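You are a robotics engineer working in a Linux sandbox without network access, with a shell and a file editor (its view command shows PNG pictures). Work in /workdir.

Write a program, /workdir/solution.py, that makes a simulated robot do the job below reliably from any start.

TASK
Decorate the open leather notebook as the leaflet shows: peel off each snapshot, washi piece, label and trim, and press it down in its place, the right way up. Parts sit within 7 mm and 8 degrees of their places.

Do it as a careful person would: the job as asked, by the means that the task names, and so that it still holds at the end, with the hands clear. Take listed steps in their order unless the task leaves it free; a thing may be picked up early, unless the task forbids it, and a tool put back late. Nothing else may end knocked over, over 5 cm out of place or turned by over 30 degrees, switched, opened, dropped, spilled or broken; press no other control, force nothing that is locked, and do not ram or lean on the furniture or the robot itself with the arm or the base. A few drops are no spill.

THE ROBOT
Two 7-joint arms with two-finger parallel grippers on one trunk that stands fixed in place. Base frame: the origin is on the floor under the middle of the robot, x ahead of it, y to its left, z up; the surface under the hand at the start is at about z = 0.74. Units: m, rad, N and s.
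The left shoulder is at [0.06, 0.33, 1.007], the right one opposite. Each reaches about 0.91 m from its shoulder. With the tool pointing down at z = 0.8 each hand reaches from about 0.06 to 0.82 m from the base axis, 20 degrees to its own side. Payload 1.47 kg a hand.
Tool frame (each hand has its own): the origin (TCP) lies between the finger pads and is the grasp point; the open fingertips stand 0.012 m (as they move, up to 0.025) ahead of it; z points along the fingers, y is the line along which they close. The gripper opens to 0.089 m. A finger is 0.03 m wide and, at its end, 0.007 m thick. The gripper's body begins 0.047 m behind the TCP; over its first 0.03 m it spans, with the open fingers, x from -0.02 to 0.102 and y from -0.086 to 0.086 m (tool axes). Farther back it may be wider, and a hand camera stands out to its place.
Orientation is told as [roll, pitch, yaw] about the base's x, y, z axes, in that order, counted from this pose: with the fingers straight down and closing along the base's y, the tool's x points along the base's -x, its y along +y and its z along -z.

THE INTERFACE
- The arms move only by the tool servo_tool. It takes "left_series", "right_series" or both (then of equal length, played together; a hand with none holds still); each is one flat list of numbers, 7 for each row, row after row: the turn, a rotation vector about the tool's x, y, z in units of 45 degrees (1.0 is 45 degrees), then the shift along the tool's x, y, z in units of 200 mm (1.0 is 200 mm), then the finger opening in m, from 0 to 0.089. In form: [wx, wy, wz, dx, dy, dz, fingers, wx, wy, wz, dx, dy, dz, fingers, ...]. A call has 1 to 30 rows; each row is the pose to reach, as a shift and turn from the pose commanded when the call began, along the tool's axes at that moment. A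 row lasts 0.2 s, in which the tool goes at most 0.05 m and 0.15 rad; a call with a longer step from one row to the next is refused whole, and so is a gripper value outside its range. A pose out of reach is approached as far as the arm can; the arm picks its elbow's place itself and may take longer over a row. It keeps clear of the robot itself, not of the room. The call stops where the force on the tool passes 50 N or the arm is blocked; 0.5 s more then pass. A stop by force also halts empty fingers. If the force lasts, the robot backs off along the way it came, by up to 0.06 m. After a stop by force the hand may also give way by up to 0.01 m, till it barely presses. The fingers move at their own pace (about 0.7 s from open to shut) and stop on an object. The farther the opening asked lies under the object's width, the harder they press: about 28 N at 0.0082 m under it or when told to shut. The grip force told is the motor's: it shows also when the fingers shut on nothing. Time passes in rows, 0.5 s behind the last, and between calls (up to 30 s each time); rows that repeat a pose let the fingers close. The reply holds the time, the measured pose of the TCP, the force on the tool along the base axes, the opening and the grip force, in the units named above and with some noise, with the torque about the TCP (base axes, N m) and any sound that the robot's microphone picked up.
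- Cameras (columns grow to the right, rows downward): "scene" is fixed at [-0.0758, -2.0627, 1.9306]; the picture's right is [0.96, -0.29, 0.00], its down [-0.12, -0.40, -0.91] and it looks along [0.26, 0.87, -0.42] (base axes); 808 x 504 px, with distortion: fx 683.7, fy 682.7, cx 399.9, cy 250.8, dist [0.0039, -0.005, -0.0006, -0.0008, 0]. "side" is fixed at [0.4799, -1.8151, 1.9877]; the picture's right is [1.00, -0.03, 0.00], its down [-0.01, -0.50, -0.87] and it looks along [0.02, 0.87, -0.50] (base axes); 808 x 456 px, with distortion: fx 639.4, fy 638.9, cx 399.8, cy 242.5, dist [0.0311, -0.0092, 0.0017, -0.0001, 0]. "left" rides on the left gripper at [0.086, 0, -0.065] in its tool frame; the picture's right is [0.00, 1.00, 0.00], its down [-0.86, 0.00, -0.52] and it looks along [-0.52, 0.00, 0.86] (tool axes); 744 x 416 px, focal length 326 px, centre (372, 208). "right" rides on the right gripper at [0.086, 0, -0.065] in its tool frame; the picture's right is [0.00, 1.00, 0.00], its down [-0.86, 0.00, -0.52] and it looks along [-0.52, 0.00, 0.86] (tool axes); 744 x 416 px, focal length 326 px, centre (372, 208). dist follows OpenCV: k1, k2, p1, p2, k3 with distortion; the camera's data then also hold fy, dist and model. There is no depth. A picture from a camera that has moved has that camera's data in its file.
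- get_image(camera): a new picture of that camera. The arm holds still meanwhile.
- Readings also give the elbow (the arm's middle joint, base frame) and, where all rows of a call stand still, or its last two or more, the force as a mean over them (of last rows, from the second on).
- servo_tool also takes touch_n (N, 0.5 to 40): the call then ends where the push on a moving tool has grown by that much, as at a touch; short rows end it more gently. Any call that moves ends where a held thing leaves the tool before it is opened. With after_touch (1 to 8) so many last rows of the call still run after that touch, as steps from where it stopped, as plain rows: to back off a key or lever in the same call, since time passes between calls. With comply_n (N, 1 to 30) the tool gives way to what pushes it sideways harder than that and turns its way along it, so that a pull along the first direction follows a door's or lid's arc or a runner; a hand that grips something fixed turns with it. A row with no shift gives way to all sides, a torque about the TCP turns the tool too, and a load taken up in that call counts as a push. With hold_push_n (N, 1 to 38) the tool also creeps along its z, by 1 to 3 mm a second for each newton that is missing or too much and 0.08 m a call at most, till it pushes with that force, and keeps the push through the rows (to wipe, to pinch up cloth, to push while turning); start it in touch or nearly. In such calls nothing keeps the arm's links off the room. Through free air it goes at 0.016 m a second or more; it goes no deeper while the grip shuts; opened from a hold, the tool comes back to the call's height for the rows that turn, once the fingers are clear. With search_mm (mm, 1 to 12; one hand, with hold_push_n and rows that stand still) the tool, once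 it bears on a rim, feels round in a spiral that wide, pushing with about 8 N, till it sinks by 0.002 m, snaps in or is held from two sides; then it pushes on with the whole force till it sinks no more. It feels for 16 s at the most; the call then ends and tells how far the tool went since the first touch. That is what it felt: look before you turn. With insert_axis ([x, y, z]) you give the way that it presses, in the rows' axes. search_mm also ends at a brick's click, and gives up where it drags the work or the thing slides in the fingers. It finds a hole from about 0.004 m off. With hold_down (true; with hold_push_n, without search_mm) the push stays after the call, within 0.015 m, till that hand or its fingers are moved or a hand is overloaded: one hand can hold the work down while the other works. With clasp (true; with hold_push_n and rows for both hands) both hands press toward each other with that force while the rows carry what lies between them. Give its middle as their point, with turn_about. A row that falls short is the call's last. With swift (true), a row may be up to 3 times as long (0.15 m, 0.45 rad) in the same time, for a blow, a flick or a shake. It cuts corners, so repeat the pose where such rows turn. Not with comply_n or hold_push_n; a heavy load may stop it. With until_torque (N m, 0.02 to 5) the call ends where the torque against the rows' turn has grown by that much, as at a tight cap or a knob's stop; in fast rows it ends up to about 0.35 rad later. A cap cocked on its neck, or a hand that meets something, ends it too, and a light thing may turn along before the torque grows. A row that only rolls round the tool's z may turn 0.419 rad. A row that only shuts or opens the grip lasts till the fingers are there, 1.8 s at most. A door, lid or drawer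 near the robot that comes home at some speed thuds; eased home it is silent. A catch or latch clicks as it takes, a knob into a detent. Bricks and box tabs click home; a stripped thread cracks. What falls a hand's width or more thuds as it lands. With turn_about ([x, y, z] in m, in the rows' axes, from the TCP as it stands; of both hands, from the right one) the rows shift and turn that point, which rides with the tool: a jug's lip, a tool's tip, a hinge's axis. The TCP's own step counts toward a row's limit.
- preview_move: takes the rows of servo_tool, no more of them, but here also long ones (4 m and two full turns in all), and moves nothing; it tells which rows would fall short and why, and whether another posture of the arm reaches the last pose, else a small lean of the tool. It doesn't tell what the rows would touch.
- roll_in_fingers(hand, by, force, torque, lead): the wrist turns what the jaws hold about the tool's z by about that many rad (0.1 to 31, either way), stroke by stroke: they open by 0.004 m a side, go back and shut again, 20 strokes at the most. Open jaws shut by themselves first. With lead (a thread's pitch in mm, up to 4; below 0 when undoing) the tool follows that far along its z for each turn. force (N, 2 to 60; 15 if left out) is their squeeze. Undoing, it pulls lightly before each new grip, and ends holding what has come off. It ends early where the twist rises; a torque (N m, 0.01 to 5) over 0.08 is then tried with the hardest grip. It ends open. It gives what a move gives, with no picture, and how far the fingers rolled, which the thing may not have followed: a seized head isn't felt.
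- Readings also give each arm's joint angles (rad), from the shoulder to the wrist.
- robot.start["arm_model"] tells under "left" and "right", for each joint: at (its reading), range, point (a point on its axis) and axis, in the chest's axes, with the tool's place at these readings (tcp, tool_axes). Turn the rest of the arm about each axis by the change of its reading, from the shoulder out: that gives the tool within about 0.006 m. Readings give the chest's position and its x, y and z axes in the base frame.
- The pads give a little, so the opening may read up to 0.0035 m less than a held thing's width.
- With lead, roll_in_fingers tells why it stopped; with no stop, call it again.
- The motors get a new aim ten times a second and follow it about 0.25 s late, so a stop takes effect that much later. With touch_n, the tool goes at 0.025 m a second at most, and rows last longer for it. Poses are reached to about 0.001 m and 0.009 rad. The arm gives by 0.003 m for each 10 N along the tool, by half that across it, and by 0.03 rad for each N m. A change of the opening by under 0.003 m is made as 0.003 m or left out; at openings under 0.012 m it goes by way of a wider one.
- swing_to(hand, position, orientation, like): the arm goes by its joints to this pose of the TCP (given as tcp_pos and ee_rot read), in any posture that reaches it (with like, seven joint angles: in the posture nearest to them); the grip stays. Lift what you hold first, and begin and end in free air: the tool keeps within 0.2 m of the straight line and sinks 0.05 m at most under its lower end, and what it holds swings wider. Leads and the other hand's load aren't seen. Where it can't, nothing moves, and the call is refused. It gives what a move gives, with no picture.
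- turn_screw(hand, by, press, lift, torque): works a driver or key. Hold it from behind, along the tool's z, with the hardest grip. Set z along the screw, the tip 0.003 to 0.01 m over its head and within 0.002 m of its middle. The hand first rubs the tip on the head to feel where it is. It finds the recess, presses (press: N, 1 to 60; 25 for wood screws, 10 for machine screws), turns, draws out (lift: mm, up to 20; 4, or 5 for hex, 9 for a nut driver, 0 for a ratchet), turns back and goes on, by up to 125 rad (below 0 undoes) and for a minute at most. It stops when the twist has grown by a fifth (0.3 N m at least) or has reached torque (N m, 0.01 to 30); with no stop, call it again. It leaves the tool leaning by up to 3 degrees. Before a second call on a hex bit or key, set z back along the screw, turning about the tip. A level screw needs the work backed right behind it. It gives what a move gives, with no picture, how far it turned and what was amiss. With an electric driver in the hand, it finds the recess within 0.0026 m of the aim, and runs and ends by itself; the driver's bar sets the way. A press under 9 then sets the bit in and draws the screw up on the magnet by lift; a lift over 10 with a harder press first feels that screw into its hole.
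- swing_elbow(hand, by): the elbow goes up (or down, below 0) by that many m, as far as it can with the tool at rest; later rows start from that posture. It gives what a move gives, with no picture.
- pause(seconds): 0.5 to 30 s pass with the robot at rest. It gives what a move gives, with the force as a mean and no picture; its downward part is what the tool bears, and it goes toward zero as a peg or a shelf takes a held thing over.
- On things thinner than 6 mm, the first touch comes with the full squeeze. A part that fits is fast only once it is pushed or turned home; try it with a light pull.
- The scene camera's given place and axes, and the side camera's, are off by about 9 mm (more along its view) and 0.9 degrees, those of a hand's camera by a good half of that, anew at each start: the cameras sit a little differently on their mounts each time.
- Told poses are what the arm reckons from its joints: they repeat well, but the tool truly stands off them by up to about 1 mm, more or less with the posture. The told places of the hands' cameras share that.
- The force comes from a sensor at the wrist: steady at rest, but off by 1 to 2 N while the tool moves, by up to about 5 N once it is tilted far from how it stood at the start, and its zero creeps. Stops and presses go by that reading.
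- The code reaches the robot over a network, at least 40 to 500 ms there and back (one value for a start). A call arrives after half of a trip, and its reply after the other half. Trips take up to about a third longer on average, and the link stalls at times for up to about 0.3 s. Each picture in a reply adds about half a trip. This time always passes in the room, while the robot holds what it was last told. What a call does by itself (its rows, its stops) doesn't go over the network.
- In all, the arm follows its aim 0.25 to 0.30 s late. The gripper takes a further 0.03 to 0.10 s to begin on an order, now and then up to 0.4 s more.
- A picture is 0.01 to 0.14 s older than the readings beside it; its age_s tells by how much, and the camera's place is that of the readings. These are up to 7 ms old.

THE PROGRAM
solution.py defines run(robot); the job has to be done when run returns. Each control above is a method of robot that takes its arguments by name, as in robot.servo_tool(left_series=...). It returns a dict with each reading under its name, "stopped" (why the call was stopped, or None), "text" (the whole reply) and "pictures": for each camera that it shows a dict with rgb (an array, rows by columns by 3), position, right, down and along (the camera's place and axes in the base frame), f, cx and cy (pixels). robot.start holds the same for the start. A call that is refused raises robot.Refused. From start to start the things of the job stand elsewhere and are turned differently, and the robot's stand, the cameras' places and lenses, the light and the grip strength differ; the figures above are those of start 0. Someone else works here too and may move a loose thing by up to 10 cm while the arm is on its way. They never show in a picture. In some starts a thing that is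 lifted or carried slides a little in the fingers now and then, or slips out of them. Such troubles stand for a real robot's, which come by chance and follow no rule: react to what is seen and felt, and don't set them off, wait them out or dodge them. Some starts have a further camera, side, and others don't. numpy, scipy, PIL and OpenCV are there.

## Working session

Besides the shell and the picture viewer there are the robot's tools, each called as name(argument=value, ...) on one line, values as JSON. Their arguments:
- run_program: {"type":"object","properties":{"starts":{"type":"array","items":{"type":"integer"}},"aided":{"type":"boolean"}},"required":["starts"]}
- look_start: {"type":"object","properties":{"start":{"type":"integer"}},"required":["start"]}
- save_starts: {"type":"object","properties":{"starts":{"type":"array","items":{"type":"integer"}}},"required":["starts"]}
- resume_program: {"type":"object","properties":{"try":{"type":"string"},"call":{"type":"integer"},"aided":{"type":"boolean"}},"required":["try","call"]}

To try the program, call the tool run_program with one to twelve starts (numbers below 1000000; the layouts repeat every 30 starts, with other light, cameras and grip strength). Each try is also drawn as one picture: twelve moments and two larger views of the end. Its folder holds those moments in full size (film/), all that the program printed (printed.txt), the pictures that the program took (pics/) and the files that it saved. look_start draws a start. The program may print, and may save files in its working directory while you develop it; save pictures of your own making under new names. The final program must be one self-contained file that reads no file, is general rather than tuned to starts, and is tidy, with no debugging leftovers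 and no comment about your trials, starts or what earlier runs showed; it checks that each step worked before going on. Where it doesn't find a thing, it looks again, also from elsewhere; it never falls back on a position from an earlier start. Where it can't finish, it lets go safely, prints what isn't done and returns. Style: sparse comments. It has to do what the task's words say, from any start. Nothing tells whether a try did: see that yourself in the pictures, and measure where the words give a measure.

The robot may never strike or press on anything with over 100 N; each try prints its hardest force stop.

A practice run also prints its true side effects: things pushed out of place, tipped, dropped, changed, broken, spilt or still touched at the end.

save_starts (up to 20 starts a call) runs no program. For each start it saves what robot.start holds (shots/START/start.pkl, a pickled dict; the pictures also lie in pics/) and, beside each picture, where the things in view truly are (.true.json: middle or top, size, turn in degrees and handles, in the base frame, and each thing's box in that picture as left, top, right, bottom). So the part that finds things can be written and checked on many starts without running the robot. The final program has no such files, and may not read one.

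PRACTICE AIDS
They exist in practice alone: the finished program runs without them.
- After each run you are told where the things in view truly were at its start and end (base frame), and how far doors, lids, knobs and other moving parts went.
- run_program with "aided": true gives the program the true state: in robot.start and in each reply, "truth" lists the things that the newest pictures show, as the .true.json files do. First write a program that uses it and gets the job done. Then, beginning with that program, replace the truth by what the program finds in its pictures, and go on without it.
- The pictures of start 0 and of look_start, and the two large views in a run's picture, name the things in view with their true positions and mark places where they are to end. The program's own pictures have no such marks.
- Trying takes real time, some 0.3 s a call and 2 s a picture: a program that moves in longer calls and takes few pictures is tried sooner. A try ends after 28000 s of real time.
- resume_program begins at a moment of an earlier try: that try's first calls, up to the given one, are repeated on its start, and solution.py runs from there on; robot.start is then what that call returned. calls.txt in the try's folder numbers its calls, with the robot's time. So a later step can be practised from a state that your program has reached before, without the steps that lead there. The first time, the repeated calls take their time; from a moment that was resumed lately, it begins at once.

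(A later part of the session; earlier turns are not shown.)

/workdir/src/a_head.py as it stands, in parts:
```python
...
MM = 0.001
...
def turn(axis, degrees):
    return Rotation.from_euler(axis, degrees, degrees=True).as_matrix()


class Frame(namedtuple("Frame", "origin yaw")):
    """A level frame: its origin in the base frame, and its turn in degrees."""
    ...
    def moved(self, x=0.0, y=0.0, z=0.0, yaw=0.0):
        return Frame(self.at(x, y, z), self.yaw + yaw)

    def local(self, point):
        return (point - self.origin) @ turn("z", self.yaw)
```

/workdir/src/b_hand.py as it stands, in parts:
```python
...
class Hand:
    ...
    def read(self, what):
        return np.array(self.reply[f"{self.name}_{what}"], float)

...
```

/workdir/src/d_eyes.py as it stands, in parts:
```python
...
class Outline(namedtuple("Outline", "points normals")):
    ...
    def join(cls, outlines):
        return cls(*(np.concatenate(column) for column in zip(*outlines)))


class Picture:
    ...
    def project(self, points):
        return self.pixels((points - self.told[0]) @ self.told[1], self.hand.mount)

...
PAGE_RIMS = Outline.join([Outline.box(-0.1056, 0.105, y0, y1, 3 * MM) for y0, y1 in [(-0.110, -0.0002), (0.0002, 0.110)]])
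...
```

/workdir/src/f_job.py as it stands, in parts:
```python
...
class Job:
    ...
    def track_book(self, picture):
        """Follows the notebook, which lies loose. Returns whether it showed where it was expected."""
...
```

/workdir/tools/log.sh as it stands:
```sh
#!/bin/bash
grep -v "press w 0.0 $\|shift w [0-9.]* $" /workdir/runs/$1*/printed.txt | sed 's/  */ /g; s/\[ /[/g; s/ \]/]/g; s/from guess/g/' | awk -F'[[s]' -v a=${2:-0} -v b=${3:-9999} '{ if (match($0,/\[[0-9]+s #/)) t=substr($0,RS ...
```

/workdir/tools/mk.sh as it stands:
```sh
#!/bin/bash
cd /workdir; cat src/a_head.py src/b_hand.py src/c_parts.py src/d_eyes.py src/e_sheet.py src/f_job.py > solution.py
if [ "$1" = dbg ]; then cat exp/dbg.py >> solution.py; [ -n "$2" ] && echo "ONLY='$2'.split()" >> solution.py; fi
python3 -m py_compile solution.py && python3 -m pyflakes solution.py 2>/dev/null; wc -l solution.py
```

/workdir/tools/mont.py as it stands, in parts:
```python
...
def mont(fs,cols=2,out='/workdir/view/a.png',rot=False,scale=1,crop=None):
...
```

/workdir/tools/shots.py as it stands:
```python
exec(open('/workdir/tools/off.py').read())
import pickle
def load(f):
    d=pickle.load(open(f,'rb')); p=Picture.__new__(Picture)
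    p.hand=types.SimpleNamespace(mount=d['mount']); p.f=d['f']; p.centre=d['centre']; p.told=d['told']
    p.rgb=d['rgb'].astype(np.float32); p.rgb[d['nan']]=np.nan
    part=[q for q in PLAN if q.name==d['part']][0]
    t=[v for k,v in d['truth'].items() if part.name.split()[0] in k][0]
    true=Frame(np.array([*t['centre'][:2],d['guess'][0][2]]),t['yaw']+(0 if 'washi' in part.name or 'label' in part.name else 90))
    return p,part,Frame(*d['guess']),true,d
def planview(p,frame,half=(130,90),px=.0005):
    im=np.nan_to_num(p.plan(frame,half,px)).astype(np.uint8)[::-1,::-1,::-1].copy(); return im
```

```bash
cd /workdir && cat exp/x1.py exp/queue.txt tools/mkx.sh; cat exp/sw.py; ls runs 2>/dev/null | tail -20; ls -d */ | tail -30
```

```text
# ======== staged experiments
def run(robot):
    items=open('/workdir/exp/queue.txt').read().split('\n#--\n'); code=items[0]
    open('/workdir/exp/queue.txt','w').write('\n#--\n'.join(items[1:]))
    print(code.split('\n')[0])
    G=dict(globals())
    def setup(name,width,key,xyz,yaw,g,book=(.5,.1)):
        robot.start=dict(_pickle.load(open('/workdir/shots/0/start.pkl','rb')),**robot.servo_tool(**{name+'_series':[0,0,0,0,0,0,width]}))
        job=Job(Spy(robot)); job.book=Frame(np.array([*book,.753]),0.)
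        hand=job.hands[name=='right']; hand.pose=hand.pose._replace(width=width); hand.resync()
        part=[p for p in PLAN if key in p.name][0]; CUR[:]=part,job
        source=Frame(np.array(xyz)*1e-3,yaw); grasp=Grasp(hand,*g); sheet=Sheet(part,source,grasp)
        Z=[np.zeros(3),np.zeros(3)]
        def zero(): Z[:]=hand.read('force'),hand.read('ft_torque')
        def st(tag='',pic=False):
            F=hand.read('force')-Z[0]; d=np.radians(90-abs(hand.pose.lean)); t=''
            if pic:
                job.robot.get_image(camera=name); k=_true(key); t=f"at {(np.array(k['centre'])-source.origin)*1e3} yaw {k['yaw']} tilt {k['tilt']} z {(np.array(k['foot_top_z'])-source.origin[2])*1e3}"
            print(f" {tag}: F {F} al {-F[0]*np.cos(d)+F[2]*np.sin(d):.1f} no {F[0]*np.sin(d)+F[2]*np.cos(d):.1f} T {(hand.read('ft_torque')-Z[1])*100} w {hand.read('grip_width')*1e3:.2f} g {hand.read('gripper_force'):.0f} lag {(hand.pose.tcp-hand.read('tcp_pos'))*1e3} {t}".replace('  ',' ').replace('  ',' ').replace('[ ','[').replace(' ]',']'))
        def approach():
            start,*scoop=sheet.scoop(grasp.pick)
            hand.move(start.shifted(0.03*UP)); hand.move(start,step=0.015,within=1.5*MM); zero()
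            return start,scoop
        def by(x=0,y=0,z=0,step=3): hand.play(hand.pose.shifted(source.at(x*MM,y*MM,z*MM)-source.origin),step=step*MM)
        G.update(job=job,hand=hand,part=part,source=source,grasp=grasp,sheet=sheet,st=st,approach=approach,by=by,zero=zero,dip=grasp.pick)
    G['setup']=setup
    try: exec(code,G)
    except Trouble as e: print('TROUBLE',e); G['st']('end',True)
#!/bin/bash
cd /workdir; tools/mk.sh dbg >/dev/null; cat exp/x1.py >> solution.py; python3 -m py_compile solution.py
exec(open('/workdir/exp/plan.py').read().split("if __name__")[0])
np.set_printoptions(precision=2,suppress=True,linewidth=200)
job=mk((.44,.1))
def trace(h,a,b):
    q=np.linspace(a,b,21); P,_,T=job.hands[h].arm.chain(q); p=P[:,7]
    d=p[-1]-p[0]; u=np.clip((p-p[0])@d/(d@d),0,1); dev=np.linalg.norm(p-p[0]-u[:,None]*d,axis=1).max()
    print('dev %.2f sink %.3f'%(dev,min(p[0,2],p[-1,2])-p[:,2].min()),'from',p[0],'to',p[-1],'heel',np.linalg.norm(p-.27*T[:,:,2]-P[:,0],axis=1).min().round(2))
print('refused'); 
trace(0,[0.1,-0.5,0,2.7,1.9,0,2.8],READY); trace(0,[0.4,0.2,-1.1,2.4,-1.2,-0.7,2.4],READY)
print('accepted?')
for h,q in [(0,[-1.3,-0.9,1.4,2.5,2.,0.5,0.3]),(0,[1.3,1.,-0.4,1.,-0.6,0.8,-0.2]),(0,[-0.6,-0.9,1.5,2.3,0.2,0.4,2.5]),(0,[0.6,0.,0.7,2.2,-1.1,1.1,-2.7]),(0,[-0.1,-0.4,-0.2,2.7,1.8,0.2,-0.5]),(1,[1.6,0.8,-0.5,1.,-0.1,1.2,2.8])]: trace(h,q,READY)
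trace(0,READY,PARKED)
print('targets')
for N,k,h,g in [((.44,.1),1,0,(270,1,38,68)),((.54,.1),6,0,(270,1,38,68)),((.54,.1),7,0,(270,1,38,68)),((.44,.1),5,1,(90,-1,62,74)),((.44,.1),7,0,(270,1,38,68)),((.54,.1),0,0,(270,1,38,68))]:
    job=mk(N); p=PLAN[k]; q,e=job.hands[h].arm.best_posture(taking_route(p,Grasp(job.hands[h],*g),src(N,p.name.split()[0]))); print(p.name,q,end=' '); trace(h,READY,q)
066_start9
067_start34
067_start81
068_start34
069_start31
069_start33
069_start34
069_start39
070_start31
071_start31
072_start31
073_start31
074_start31
075_start31
076_start31
077_start31
078_start64
078_start91
079_start0
080_start64
__pycache__/
exp/
old/
pics/
runs/
shots/
src/
start0/
tools/
view/
```

```bash
cd /workdir && tools/log.sh 078_start64 | head -150; cat runs/080*/printed.txt | cut -c1-250 | head -40
```

```text
[10s #6] spot_book True 0.63 [0. 4. 2.] 0.0
[38s #19] spot_book True 0.64 [4. 0. 0.] 0.0
[56s #29] calibrated left [-0.4 -1.2 1.9 0.6 -4.6 3.6] 0.91 [440.3 100.7 753.] [0.3 0.7 0.] 0.2
[90s #44] calibrated right [-7.5 -2.2 -2.4 -5.1 4.5 -2.9] 0.89 [441. 100.4 753.] [1. 0.4 0.] 0.1
 shelved 14 of 14 missing [] max err 3.9660215703177117
[104s #48] snow snapshot left 90 -1 38 68
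 [104s #49] pinpoint 0.58 g [-1.5 1. 0.] -0.5 err [1.4 0.7 0.] -0.1 
 [120s #56] peel w 0.4 q [0.6 0.5 0.6 1.7 -1.4 1.1 0.3] 
 [129s #61] flat [-0.1 -2. 0.] -3.0
 [140s #66] lay w 31.4 -2,0,15 -4,2,22 1,0,6
 [142s #68] book True 0.6 [440.6 102.2] 0.0 err [5.6 0.2 0.] 0.0
 [142s #68] onpage [-5. -2. 0.] 0.0 TRUE OFF [0.7 -2.2 0.] 0.0
 [165s #78] book True 0.6 [440.6 101.3] 0.2 err [4.6 1.3 0.] 0.2
 [165s #78] onpage [-3.5 -2. 0.] 0.0 TRUE OFF [0.7 -2.2 0.] 0.0
 REFUSED swing_to 172.1 it found no way there; nothing moved
[178s #84] sunset snapshot left 270 1 38 68
 [178s #85] pinpoint 0.67 g [-1. -0.5 0.] 0.5 err [1.2 0.7 0.] 0.9 
 wiggle 3 [0.5 1.8 -9.2]
 wiggle 4 [0.5 1.5 0.2]
 [201s #96] peel w 0.4 q [-0.8 -0.9 1.7 2.2 0.2 0.3 2.5] 1,-1,-8 0,2,-12
 [204s #98] book True 0.71 [440.6 101.4] 0.3 err [4.6 1.4 0.] 0.3
 [209s #101] book True 0.61 [440.6 101.1] 0.3 err [4.6 1.1 0.] 0.3
 [209s #101] flat [-1.5 1.5 0.] 0.0
 [219s #106] lay w 24.4 -4,2,13 -6,2,18 0,0,5
 [221s #108] book True 0.68 [440.6 102.3] 0.1 err [8.6 0.3 0.] 0.1
 [221s #108] onpage [-3.5 0.5 0.] 0.0 TRUE OFF [4.9 0. 0.] 0.0
 [246s #117] press w 0.0 -5,2,13
 [248s #119] book True 0.69 [440.6 101.4] 0.1 err [6.6 0.4 0.] 0.1
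 [248s #119] onpage [-2. 0.5 0.] 1.0 TRUE OFF [4.9 -0. 0.] 0.0
[261s #123] meadow snapshot right 270 1 38 68
 [261s #124] pinpoint 0.65 g [-0. -1.5 0.] -0.5 err [-0.1 0.2 0.] -0.1 
 wiggle 3 [-1.4 0.6 -11.5]
 wiggle 4 [0.4 0.2 -2.]
 [285s #135] peel w 0.4 q [0.9 0.8 0.5 1.2 -1.4 1.2 0.2] 2,4,-8 -1,0,-12
 [293s #140] flat [-1.5 1.5 0.] 0.0
 [303s #145] lay w 24.4 0,-1,4 -2,-1,13 -3,-4,19 1,2,8
 [305s #147] onpage [0. 0. 0.] 0.0 TRUE OFF [0.3 -0.4 0.] 0.0
 [329s #157] onpage [0. 0. 0.] 0.0 TRUE OFF [0.3 -0.4 0.] 0.0
[344s #163] lake snapshot left 90 -1 38 74
 [344s #164] pinpoint 0.67 g [4. -1.5 0.] 0.0 err [2.2 0.3 0.] 0.4 
 [360s #171] peel w 0.4 q [0.1 -0.5 -0. 2.7 1.9 -0. 2.8] 
 REFUSED swing_to 360.0 it found no way there; nothing moved
lake snapshot: the left hand does not reach its aim
Drawing back: the left hand does not reach its aim
[394s #188] spot_book True 0.67 [1. 2. 0.] 0.0
 shelved 10 of 11 missing ['lake snapshot'] max err 1.8032544889333062
 print 0.41
 print 0.36
lake snapshot: it is not to be found
[468s #213] spot_book True 0.65 [1. -2. 0.] 0.0
 shelved 10 of 11 missing ['lake snapshot'] max err 2.0619715691197777
 print 0.34
 print 0.35
lake snapshot: it is not to be found
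[548s #238] spot_book True 0.67 [1. 2. 0.] 0.0
 shelved 10 of 11 missing ['lake snapshot'] max err 2.3052606689609356
 print 0.35
 print 0.34
lake snapshot: it is not to be found
[627s #258] teal washi right 270 1 62 74
 [627s #259] pinpoint 0.47 g [1. -0.5 0.] 0.5 err [0.5 0. 0.] 0.5 
 [645s #266] peel w 0.4 q [0.8 0.6 0.7 1.4 -0.9 1.3 0.1] 
 [656s #271] flat [-2.5 2. 0.] -1.0
 [665s #275] lay w 32.9 0,-3,12 2,-1,5
 [666s #277] onpage [-1. 0.5 0.] 0.0 TRUE OFF [-0.7 1.2 0.] 0.0
 [682s #284] onpage [-1. 0.5 0.] 0.0 TRUE OFF [-1.7 1.2 0.] 0.0
 REFUSED swing_to 691.3 it found no way there; nothing moved
[698s #291] beige washi right 90 -1 62 74
 [698s #292] pinpoint 0.59 g [0.5 -1. 0.] -0.5 err [0. 0.5 0.] -0.5 
 [716s #299] peel w 0.4 q [1.6 0.8 -0.5 1. -0.1 1.2 2.8] 
 [732s #306] flat [-5. -2. 0.] 0.0
 [744s #311] flat [-0. -1. 0.] -1.0
 [753s #315] lay w 32.9 1,-3,8 1,0,5
 [755s #317] onpage [2. 2.5 0.] 0.0 TRUE OFF [2.3 3.6 0.] -1.0
 [769s #324] onpage [2. 3. 0.] 0.0 TRUE OFF [2.3 2.6 0.] -1.0
[786s #330] blue washi left 270 1 38 74
 [786s #331] pinpoint 0.63 g [1. -0.5 0.] -0.5 err [1.5 0.7 0.] -0.5 
 wiggle 3 [0.7 0.8 1.]
 [807s #340] peel w 0.4 q [0.6 0. 0.7 2.2 -1.1 1.1 -2.7] 2,-3,-7
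 STOP 808.8 stopped (left hand): the held thing left the tool; the commanded pose is now the measured one
 [823s #347] flat NONE
 STOP 828.3 stopped in row 4 (left hand): the held thing left the tool; the commanded pose is now the measured one
 [834s #352] lay w 32.6 0,0,4 3,-2,14 2,-2,10
 [836s #354] onpage NONE TRUE OFF [-16.8 2.4 29.] 52.0
blue washi: it does not show where it should
[858s #366] spot_book True 0.62 [2. 2. 0.] 2.0
 shelved 7 of 8 missing ['blue washi'] max err 2.5419431075986583
 print 0.58
 print 0.61
[909s #377] seek blue washi z 0 err [23.7 -209. -479.] 92.0 tilt 90
[920s #380] blue washi left 90 -1 38 68
 [920s #381] onpage [0.5 1. 0.] 1.0 TRUE OFF [-68.7 65.3 38.] 6.0
 settle [-2.4 1.1 9.] tip 754.4
 [940s #392] shift w 0.4 -1,0,5 0,0,4 -1,0,4 0,0,4 0,0,4 -1,1,6 -1,1,6 -2,1,9 -3,1,7
 [942s #394] book False 0.15 [424. 112.] 3.0 err [-32.4 18.8 0.] 7.0
[952s #399] spot_book True 0.51 [0.9 1.1 0.] 1.0
 [960s #403] onpage [7.5 -13.5 0.] 4.0 TRUE OFF [29.7 -10.8 41.] -72.0
 settle [-0.2 0.2 3.1] tip 753.8
 STOP 971.4 stopped in row 4 (left hand): the held thing left the tool; the commanded pose is now the measured one
blue washi: the left hand was stopped: stopped in row 4 (left hand): the held thing left the tool; the commanded pose is now the measured one
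[992s #422] spot_book True 0.49 [0.8 2.1 0.] 0.0
 shelved 7 of 8 missing ['blue washi'] max err 1.9318825744093082
 print 0.56
 print 0.57
[1046s #433] seek blue washi z 0 err [-84.2 -87.6 0.] 178.0 tilt 0
[1057s #436] blue washi left 90 -1 38 74
 [1057s #437] onpage [0. 0.5 0.] -2.0 TRUE OFF [15.5 -38.3 0.] -86.0
 settle [-0.3 -0.1 3.3] tip 753.5
 [1076s #447] shift w 0.0 0,0,3 0,0,3 -2,2,4
 [1077s #449] book False 0.04 [460. 100.] -6.0 err [-46.5 1.5 0.] 11.0
[1087s #454] spot_book True 0.55 [0.3 -1. 0.] 2.0
 [1096s #458] onpage NONE TRUE OFF [15.4 -38.4 0.] -86.0
blue washi: it does not show where it should
[1118s #470] spot_book True 0.5 [-0.9 2.9 0.] 2.0
 shelved 7 of 8 missing ['blue washi'] max err 1.7104083901419913
 print 0.58
 print 0.62
[1173s #481] seek blue washi z 0 err [-84.1 -87.2 0.] 176.0 tilt 0
[1188s #486] blue washi left 270 1 38 68
 [1188s #487] onpage [-1. 1. 0.] 1.0 TRUE OFF [15.4 -38.4 0.] -86.0
 settle [0.1 -0.1 3.8] tip 753.5
 [1210s #500] shift w 0.0 0,0,3 1,0,3 0,0,4 -1,3,4
 [1212s #502] book False 0.06 [504. 88.] -15.0 err [-44.8 -13.6 0.] 13.0
[1218s #505] spot_book True 0.58 [1.3 1.8 0.] 1.0
 [1224s #507] onpage NONE TRUE OFF [15.8 -38.8 0.] -87.0
blue washi: it does not show where it should
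[1242s #514] red washi left 270 1 38 68
 [1242s #515] pinpoint 0.61 g [1.5 0. 0.] 0.5 err [2.7 0.6 0.] 0.5 
 [1258s #522] peel w 0.4 q [0.9 -0.1 0.4 2.4 -1.1 1. -2.7] 
 [1274s #529] flat [-1.5 0.5 0.] 0.0
 [1283s #533] lay w 32.9 1,0,12 2,-2,9
 [1285s #535] onpage [0.5 -0.5 0.] 1.0 TRUE OFF [-1.7 0.5 0.] 0.0
 [1298s #540] press w 0.0 -9,7,27
 [1299s #542] onpage [0.5 -0.5 0.] 1.0 TRUE OFF [-0.3 0.1 0.] 0.0
[1308s #545] pink label left 90 -1 38 68
 [1308s #546] pinpoint 0.56 g [0.5 -0. 0.] 0.0 err [0.7 0. 0.] 0.0 
 [1323s #553] peel w 0.4 q [1.2 0.7 -0. 1.3 -1. 1. 0.2] 
 [1335s #560] flat [-3.5 -0.6 0.] 1.0
 [1344s #565] flat [1. -0.5 0.] 1.0
 [1353s #569] lay w 22.9 -1,1,12 1,-1,8
 [1355s #571] book True 0.89 [544.1 83.2] -28.2 err [-8. 0.5 0.] -0.2
 [1355s #571] onpage [1.5 7. 0.] 0.0 TRUE OFF [1.6 0.2 0.] -1.0
 settle [0.2 -1. 3.7] tip 753.4
 [1373s #584] shift w 0.0 0,-1,4 1,0,4
 [1375s #586] book True 0.86 [544.1 83.2] -28.2 err [-8.1 0.5 0.] -0.2
 [1375s #586] onpage [1.1 7. 0.] -1.0 TRUE OFF [0.7 -0.2 0.] -1.0
 settle [0.3 -1.1 4.] tip 753.5
 [1390s #597] shift w 0.0 0,0,3 0,0,3 0,-1,4 2,-1,4
 [1392s #599] book True 0.86 [544.3 83.1] -28.2 err [-7.8 0.5 0.] -0.2
 [1392s #599] onpage [1.1 7. 0.] -1.0 TRUE OFF [1.1 -1.1 0.] -1.0
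[10s #4] spot_book True 0.63 [0. 4. 2.] 0.0
[39s #14] spot_book True 0.64 [4. 0. 0.] 0.0
[58s #24] calibrated left [-0.2 -1.1  2.   0.8 -5.3  3.6] 0.94 [440.2 100.6 753. ] [0.2 0.6 0. ] 0.2
[90s #36] calibrated right [-7.6 -2.1 -2.5 -4.6  4.6 -2.4] 0.91 [441.  100.5 753. ] [1.  0.5 0. ] 0.1
  shelved 1 of 1 missing [] max err 1.9193902874611155
[108s #39] lake snapshot left 90 -1 38 74
    [108s #40] pinpoint 0.67 from guess [ 2.5 -1.   0. ] -0.5 err [1.9 0.8 0. ] -0.2 
    [124s #47] peel w 0.4 q [ 0.1 -0.5 -0.1  2.7  1.9 -0.   2.8] 
 refused [ 0.1 -0.5 -0.1  2.7  1.9 -0.   2.8] > [ 0.4 -0.4  0.   2.3  0.   1.3  0.4] [464.8 398.5 973.3] holds True
  part ok 0.1 [ 498.3  356.3 1003.8]
  refused [ 0.1 -0.5 -0.1  2.7  1.7  0.1  2.6] > [ 0.4 -0.4  0.   2.3  0.   1.3  0.4] [ 498.3  356.3 1003.8] holds True
  part ok 0.25 [ 520.3  246.6 1047.5]
    [146s #52] flat [-1.   0.5  0. ] 0.0
    [156s #56] lay w 31.8 -7,0,19 1,-2,5
    [157s #58] onpage [-0.   0.5  0. ] 0.0 TRUE OFF [-0.4  0.6  0. ] 0.0
    [160s #60] onpage [0.5 0.5 0. ] 0.0 TRUE OFF [-0.4  0.6  0. ] 0.0
sunset
 refused [ 0.4 -0.4 -0.   2.3 -0.   1.3  0.4] > [-0.7 -1.   1.7  2.2  0.5  0.3  2.4] [ 398.6  198.  1021.1] holds False
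  part ok 0.75 [ 409.3  -58.9 1065.3]
  refused [-0.5 -0.9  1.3  2.2  0.4  0.6  1.9] > [-0.7 -1.   1.7  2.2  0.5  0.3  2.4] [ 409.3  -58.9 1065.3] holds False
  part ok 0.25 [ 414.   -72.1 1038.6]
   refused [-0.5 -0.9  1.4  2.2  0.4  0.5  2. ] > [-0.7 -1.   1.7  2.2  0.5  0.3  2.4] [ 414.   -72.1 1038.6] holds False
  part ok 0.1 [ 415.9  -75.  1029.2]
    refused [-0.6 -0.9  1.4  2.2  0.4  0.5  2. ] > [-0.7 -1.   1.7  2.2  0.5  0.3  2.4] [ 415.9  -75.  1029.2] holds False
  nothing ok; rising
     refused [-0.5 -0.9  1.3  2.1  0.4  0.6  2. ] > [-0.7 -1.   1.7  2.2  0.5  0.3  2.4] [ 415.2  -75.6 1089.9] holds False
  part ok 0.1 [ 417.2  -79.1 1075.1]
beige
 refused [ 0.4 -0.4 -0.   2.3 -0.   1.3  0.4] > [ 2.   1.1 -1.2  1.2  0.6  1.1  2.6] [ 398.2 -198.  1021.3] holds False
  raised target ok
blue
snow
 refused [ 0.3 -0.4  0.   2.3  0.   1.3  0.4] > [-0.9 -1.3  1.7  1.8  0.7  0.6  2.4] [ 398.9  198.7 1021.2] holds False
  part ok 0.5 [ 383.6  -13.1 1211.3]
  refused [-0.3 -0.8  0.9  2.   0.3  0.9  1.4] > [-0.9 -1.3  1.7  1.8  0.7  0.6  2.4] [ 383.6  -13.1 1211.3] holds False
  part ok 0.25 [ 376.   -80.1 1192.6]
   refused [-0.4 -0.9  1.1  2.   0.4  0.8  1.7] > [-0.9 -1.3  1.7  1.8  0.7  0.6  2.4] [ 376.   -80.1 1192.6] holds False
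  part ok 0.1 [ 375.6  -99.3 1180.3]
    refused [-0.5 -0.9  1.1  2.   0.4  0.8  1.8] > [-0.9 -1.3  1.7  1.8  0.7  0.6  2.4] [ 375.6  -99.3 1180.3] holds False
  part ok 0.1 [ 375.1 -116.5 1165.7]
```

```bash
cd /workdir && grep -c "" runs/0[5-7]*/printed.txt | awk -F: '$2>60' | tr '\n' ' '; echo; grep -H "left the tool\|not between" runs/0[4-7]*/printed.txt | cut -c1-140 | head -30; ls runs/078_start91 | head -8; cat tools/off.py; cat tools/mont.py; ls runs/*/shot*.pkl | awk -F/ '{print $2}' | uniq -c | tr '\n' ' '
```

```text
runs/052_start4/printed.txt:209 runs/053_start18/printed.txt:128 runs/055_start39/printed.txt:169 runs/059_start47/printed.txt:103 runs/061_start47/printed.txt:166 runs/062_start33/printed.txt:142 runs/062_start34/printed.txt:140 runs/062_start46/printed.txt:134 runs/062_start81/printed.txt:146 runs/066_start9/printed.txt:78 runs/067_start34/printed.txt:181 runs/067_start81/printed.txt:123 runs/069_start31/printed.txt:107 runs/069_start33/printed.txt:66 runs/069_start34/printed.txt:110 runs/069_start39/printed.txt:113 runs/078_start64/printed.txt:195 runs/078_start91/printed.txt:119 
runs/062_start33/printed.txt:yellow label: it is not between the fingers
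runs/062_start33/printed.txt:yellow label: it is not between the fingers
runs/062_start34/printed.txt:    STOP 267.6 stopped in row 7 (right hand): the held thing left the tool; the commanded pose is now the measu
runs/062_start34/printed.txt:sunset snapshot: the right hand was stopped: stopped in row 7 (right hand): the held thing left the tool; the c
runs/062_start34/printed.txt:teal washi: it is not between the fingers
runs/062_start34/printed.txt:teal washi: it is not between the fingers
runs/062_start34/printed.txt:teal washi: it is not between the fingers
runs/062_start81/printed.txt:    STOP 294.7 stopped in row 10 (left hand): the held thing left the tool; the commanded pose is now the measu
runs/062_start81/printed.txt:meadow snapshot: the left hand was stopped: stopped in row 10 (left hand): the held thing left the tool; the co
runs/062_start81/printed.txt:    STOP 520.2 stopped in row 9 (left hand): the held thing left the tool; the commanded pose is now the measur
runs/062_start81/printed.txt:beige washi: the left hand was stopped: stopped in row 9 (left hand): the held thing left the tool; the command
runs/062_start81/printed.txt:blue washi: it is not between the fingers
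runs/067_start34/printed.txt:lake snapshot: it is not between the fingers
runs/067_start34/printed.txt:lake snapshot: it is not between the fingers
runs/067_start34/printed.txt:teal washi: it is not between the fingers
runs/067_start34/printed.txt:    STOP 1264.3 stopped (left hand): the held thing left the tool; the commanded pose is now the measured one
runs/067_start34/printed.txt:purple heart: it is not between the fingers
runs/069_start31/printed.txt:    STOP 189.6 stopped in row 7 (left hand): the held thing left the tool; the commanded pose is now the measur
runs/069_start31/printed.txt:sunset snapshot: the left hand was stopped: stopped in row 7 (left hand): the held thing left the tool; the com
runs/069_start31/printed.txt:    STOP 319.3 stopped in row 7 (left hand): the held thing left the tool; the commanded pose is now the measur
runs/069_start31/printed.txt:sunset snapshot: the left hand was stopped: stopped in row 7 (left hand): the held thing left the tool; the com
runs/069_start31/printed.txt:    STOP 472.9 stopped in row 6 (left hand): the held thing left the tool; the commanded pose is now the measur
runs/069_start31/printed.txt:sunset snapshot: the left hand was stopped: stopped in row 6 (left hand): the held thing left the tool; the com
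runs/069_start31/printed.txt:gold star: it is not between the fingers
runs/069_start33/printed.txt:    STOP 221.3 stopped in row 11 (left hand): the held thing left the tool; the commanded pose is now the measu
runs/069_start33/printed.txt:sunset snapshot: the left hand was stopped: stopped in row 11 (left hand): the held thing left the tool; the co
runs/069_start33/printed.txt:teal washi: it is not between the fingers
runs/069_start34/printed.txt:snow snapshot: it is not between the fingers
runs/069_start34/printed.txt:    STOP 323.8 stopped in row 6 (left hand): the held thing left the tool; the commanded pose is now the measur
runs/069_start34/printed.txt:sunset snapshot: the left hand was stopped: stopped in row 6 (left hand): the held thing left the tool; the com
calls.txt
film
film.png
pics
printed.txt
shot001.pkl
shot002.pkl
shot003.pkl
import json,glob,sys,re,types
exec(''.join(open(f'/workdir/src/{n}.py').read() for n in('a_head','b_hand','c_parts','d_eyes','e_sheet','f_job')))
np.set_printoptions(precision=2,suppress=True,linewidth=200)
def data(f):
    P=json.load(open(f[:-4]+'.json')); P['rgb']=cv2.imread(f)[...,::-1].copy(); return P
def fake(): return types.SimpleNamespace(mount=np.zeros(6))
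def draw(pic,items,raw=None):
    im=np.nan_to_num(pic.rgb,nan=0).astype(np.uint8)[...,::-1].copy() if raw is None else raw[...,::-1].copy()
    for pts,c in items:
        for u,v in pts:
            if abs(u)<2000 and abs(v)<2000: cv2.circle(im,(int((u-.5)*16),int((v-.5)*16)),12,c,-1,cv2.LINE_AA,4)
    return im
sys.path.insert(0,'/workdir/tools')
from mont import mont
import cv2,numpy as np,sys
def mont(fs,cols=2,out='/workdir/view/a.png',rot=False,scale=1,crop=None):
    ims=[cv2.imread(f) if isinstance(f,str) else f for f in fs]
    if crop: ims=[i[crop[1]:crop[3],crop[0]:crop[2]] for i in ims]
    if rot: ims=[np.ascontiguousarray(i[::-1,::-1]) for i in ims]
    if scale!=1: ims=[cv2.resize(i,None,fx=scale,fy=scale,interpolation=cv2.INTER_CUBIC if scale>1 else cv2.INTER_AREA) for i in ims]
    h=max(i.shape[0] for i in ims); w=max(i.shape[1] for i in ims)
    ims=[cv2.copyMakeBorder(i,0,h-i.shape[0],0,w-i.shape[1],0) for i in ims]
    while len(ims)%cols: ims.append(ims[0]*0)
    cv2.imwrite(out,np.vstack([np.hstack(ims[i:i+cols]) for i in range(0,len(ims),cols)]))
if __name__=='__main__':
    import argparse
    a=argparse.ArgumentParser(); a.add_argument('f',nargs='+'); a.add_argument('-c',type=int,default=2); a.add_argument('-r',action='store_true'); a.add_argument('-s',type=float,default=1); a.add_argument('-o',default='/workdir/view/a.png'); a.add_argument('-x',type=int,nargs=4)
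    a=a.parse_args(); mont(a.f,a.c,a.o,a.r,a.s,a.x)
      8 056_start39       5 059_start47      54 061_start47      46 062_start33      50 062_start34      53 062_start46      53 062_start81      60 067_start34      57 067_start81      27 069_start31      14 069_start33      24 069_start34      21 069_start39      59 078_start64      53 078_start91       4 080_start64 
```

```bash
cd /workdir && cat > exp/tb4.py <<'E'
exec(open('/workdir/tools/shots.py').read())
import time
rng=np.random.default_rng(0)
def shots():
    for f in sorted(sum((glob.glob(f'runs/{a}*/shot*.pkl') for a in ('061','067_start81','078')),[])):
        p,part,g,t,d=load(f)
        if g.origin[2]>.77: continue
        book=Frame(*d['book']); tb=[v for k,v in d['truth'].items() if 'notebook' in k][0]
        yield f,p,part,d,Frame(np.array([*tb['centre'][:2],book.origin[2]]),tb['yaw']+90)
if __name__=='__main__':
  for f,p,part,d,tb in shots():
    job=Job.__new__(Job); out=[]; t0=time.time()
    for dx,dy in((0,0),(4,1),(-4,-1),(8,0),(-8,0),(0,7)):
        job.book=tb.moved(dx*MM,dy*MM); ok=job.track_book(p); e=tb.local(job.book.origin)[:2]*1e3
        out.append((ok,*e))
    o=np.array(out); bad=(np.hypot(o[:,1],o[:,2])>2.6)&(o[:,0]>0)
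    if bad.any() or not o[:,0].all(): print(f[5:8],f[14:16],f[-7:-4],d['kind'],part.name[:6],' '.join('%s%.0f,%.0f'%('' if a else '!',b,c) for a,b,c in out))
  print((time.time()-t0)/6)
E
python3 exp/tb4.py | tee /tmp/o.txt | wc -l; head -70 /tmp/o.txt
```

```text
129
061 47 002 flat snow s -0,-1 -0,-1 -0,-1 8,-1 -9,-1 -0,-1
061 47 003 pin snow s 0,-1 0,-1 0,-1 8,-1 0,-1 0,-1
061 47 004 pin snow s 0,-1 0,-1 0,-1 8,-1 0,-1 0,-1
061 47 006 flat sunset -1,-1 -1,-1 -1,-1 8,-1 -9,-1 !0,7
061 47 007 pin sunset -1,-1 -1,-1 -1,-1 8,-1 -1,-1 -1,-1
061 47 011 pin meadow 1,-1 1,-1 1,-1 8,-1 1,-1 1,-1
061 47 012 pin meadow 1,-1 1,-1 1,-1 8,-1 1,-1 1,-1
061 47 014 flat lake s 1,-0 1,-0 -7,0 8,-0 -7,0 !0,7
061 47 015 pin lake s 1,-1 1,-1 1,-1 8,-1 -7,-0 1,-1
061 47 016 pin lake s 1,-1 1,-1 1,-1 8,-1 1,-1 1,-1
061 47 018 flat teal w -0,-2 -1,-2 -4,-2 -1,-2 -8,-2 -2,-2
061 47 020 pin teal w 0,-1 0,-1 0,-1 0,-1 -8,-1 0,-1
061 47 022 flat beige  0,-1 0,-1 0,-1 8,-1 -8,-1 0,-1
061 47 026 flat blue w -1,-2 !4,1 -1,-2 -2,11 -9,-2 -1,-2
061 47 030 flat red wa 0,-1 0,-1 0,-1 8,-1 -8,-0 1,-0
061 47 031 flat red wa 1,-0 1,-0 -4,-0 8,-0 -8,-0 1,-0
061 47 032 pin red wa 0,-1 0,-1 0,-1 8,-1 -8,-1 0,-1
061 47 033 pin red wa 1,-1 1,-1 -4,-1 8,-1 -8,-1 1,-1
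061 47 035 flat pink l 1,-1 1,-1 -4,-1 1,-1 -8,-1 !0,7
061 47 044 pin wax se 1,-1 1,-1 -3,-1 7,-1 -8,-1 1,-1
061 47 045 pin wax se 1,-1 1,-1 -4,-1 1,-1 -8,-1 1,-1
061 47 047 pin gold s 2,-1 2,-1 -4,-1 2,-1 -8,-1 2,-1
061 47 048 pin gold s 2,-1 2,-1 -4,-1 2,-1 -8,-1 2,-1
061 47 050 pin purple 0,-1 0,-1 0,-1 0,-1 -8,-1 0,-1
061 47 051 pin purple -1,-1 -1,-1 -1,-1 -1,-1 -8,-1 -1,-1
067 81 002 flat snow s 1,0 1,0 1,0 8,0 -7,0 !0,7
067 81 003 pin snow s 1,1 1,1 1,1 1,1 -9,1 1,1
067 81 004 pin snow s 1,1 1,1 1,1 8,1 -8,1 1,1
067 81 006 flat sunset 0,1 0,1 0,1 0,1 0,1 -0,7
067 81 007 flat sunset -0,1 -0,1 -0,1 -0,1 -0,1 -1,7
067 81 008 pin sunset 0,0 0,0 0,0 0,0 -8,0 0,0
067 81 009 pin sunset 0,1 0,1 0,1 0,1 -7,1 0,1
067 81 011 flat meadow 0,1 0,1 0,1 8,1 0,1 0,1
067 81 013 flat meadow 0,0 0,0 0,0 8,0 1,0 0,0
067 81 014 pin meadow 1,0 1,0 1,0 9,0 -7,0 1,0
067 81 017 flat lake s 1,0 1,-1 1,-1 1,3 1,3 1,7
067 81 018 pin lake s 1,0 1,0 1,0 1,0 -9,0 1,0
067 81 019 pin lake s 1,-1 1,-1 1,-1 1,-1 -8,-1 1,-1
067 81 021 flat teal w -0,0 4,0 -4,0 8,0 -8,0 2,0
067 81 022 pin teal w 1,0 1,0 1,0 1,0 -8,1 1,0
067 81 023 pin teal w 1,1 1,1 1,1 1,1 -8,1 1,1
067 81 025 flat beige  1,-0 1,-0 1,-0 8,-0 -8,-0 1,-0
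067 81 026 pin beige  1,-1 1,-1 -4,-1 8,-1 -8,-0 1,-1
067 81 027 pin beige  1,-0 1,-0 1,-0 1,-0 -8,-0 1,-0
067 81 029 flat blue w -0,-1 -0,-1 -0,-1 !8,-0 -7,-1 -0,-1
067 81 030 flat blue w -0,-0 -0,-1 -0,-1 !8,-0 -8,-0 -0,-1
067 81 031 pin blue w -0,1 -0,1 -0,1 -0,1 -9,1 -0,1
067 81 032 pin blue w 0,0 0,0 0,0 0,0 -8,0 0,0
067 81 034 flat red wa 0,1 0,1 -4,1 0,1 -8,1 0,1
067 81 035 pin red wa 0,1 0,1 0,1 0,1 -8,1 0,1
067 81 036 pin red wa 1,0 1,0 -4,0 1,0 -8,0 1,0
067 81 038 flat pink l 2,0 2,0 2,0 2,0 -8,0 2,0
067 81 039 pin pink l 3,1 3,1 3,1 3,1 3,1 3,1
067 81 042 flat yellow 1,-0 1,-0 -4,-0 8,-0 -8,-0 1,-0
067 81 043 pin yellow 1,0 1,0 -4,0 1,0 -8,0 1,0
067 81 044 pin yellow 1,1 1,1 1,1 1,1 -8,1 1,1
067 81 046 pin wax se 2,0 2,0 2,0 2,0 -7,0 2,0
067 81 049 pin gold s 0,0 0,0 0,0 9,0 -8,1 0,0
067 81 050 pin gold s 1,0 1,0 -4,0 1,0 -8,0 1,0
067 81 051 pin gold s 1,0 1,0 -4,0 1,0 -8,0 1,0
067 81 053 pin purple 1,-0 1,-0 1,-0 8,-0 1,-0 1,-0
067 81 054 pin purple 1,-0 1,-0 1,-0 8,-0 1,-0 1,-0
067 81 056 pin mint b 2,-0 2,-0 -4,-0 2,-0 -8,-0 2,-0
067 81 057 pin mint b 2,0 2,0 -4,0 2,0 -8,0 2,0
078 64 003 pin snow s 0,0 4,0 0,0 8,0 -9,0 0,0
078 64 004 pin snow s 0,1 4,1 0,1 8,1 -8,1 0,1
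078 64 006 flat sunset -0,1 4,1 -0,1 8,1 -9,1 -0,1
078 64 007 pin sunset -0,0 4,0 -0,0 8,0 -0,0 -0,0
078 64 008 pin sunset -1,0 4,0 -1,0 8,0 -1,0 -1,0
078 64 011 pin meadow 1,-0 1,-0 1,-0 7,0 -8,-0 1,-0
```

```bash
cd /workdir && cat > exp/tb5.py <<'E'
exec(open('/workdir/exp/tb4.py').read().split("if __name__")[0])
ims=[]
for f,p,part,d,tb in shots():
    if (f[5:8]+f[14:16]+f[-7:-4]) in sys.argv[1:]:
        im=np.nan_to_num(p.rgb).astype(np.uint8)[...,::-1].copy()
        for q in p.project(tb.origin+PAGE_RIMS.points[::3]@turn('z',tb.yaw).T): cv2.circle(im,tuple(int(x) for x in q),1,(0,255,0),-1)
        print(f,tb.local(p.told[0])*1e3); ims.append(im)
mont(ims,2,rot=True,scale=1.2)
E
python3 exp/tb5.py 06781039 06781021 06147035 06147018
```

```text
runs/061_start47/shot018.pkl [114.4   -4.7  100.26]
runs/061_start47/shot035.pkl [ -6.2  -31.9   89.26]
runs/067_start81/shot021.pkl [115.4    0.8   96.66]
runs/067_start81/shot039.pkl [ -3.78 -56.04 173.96]
```

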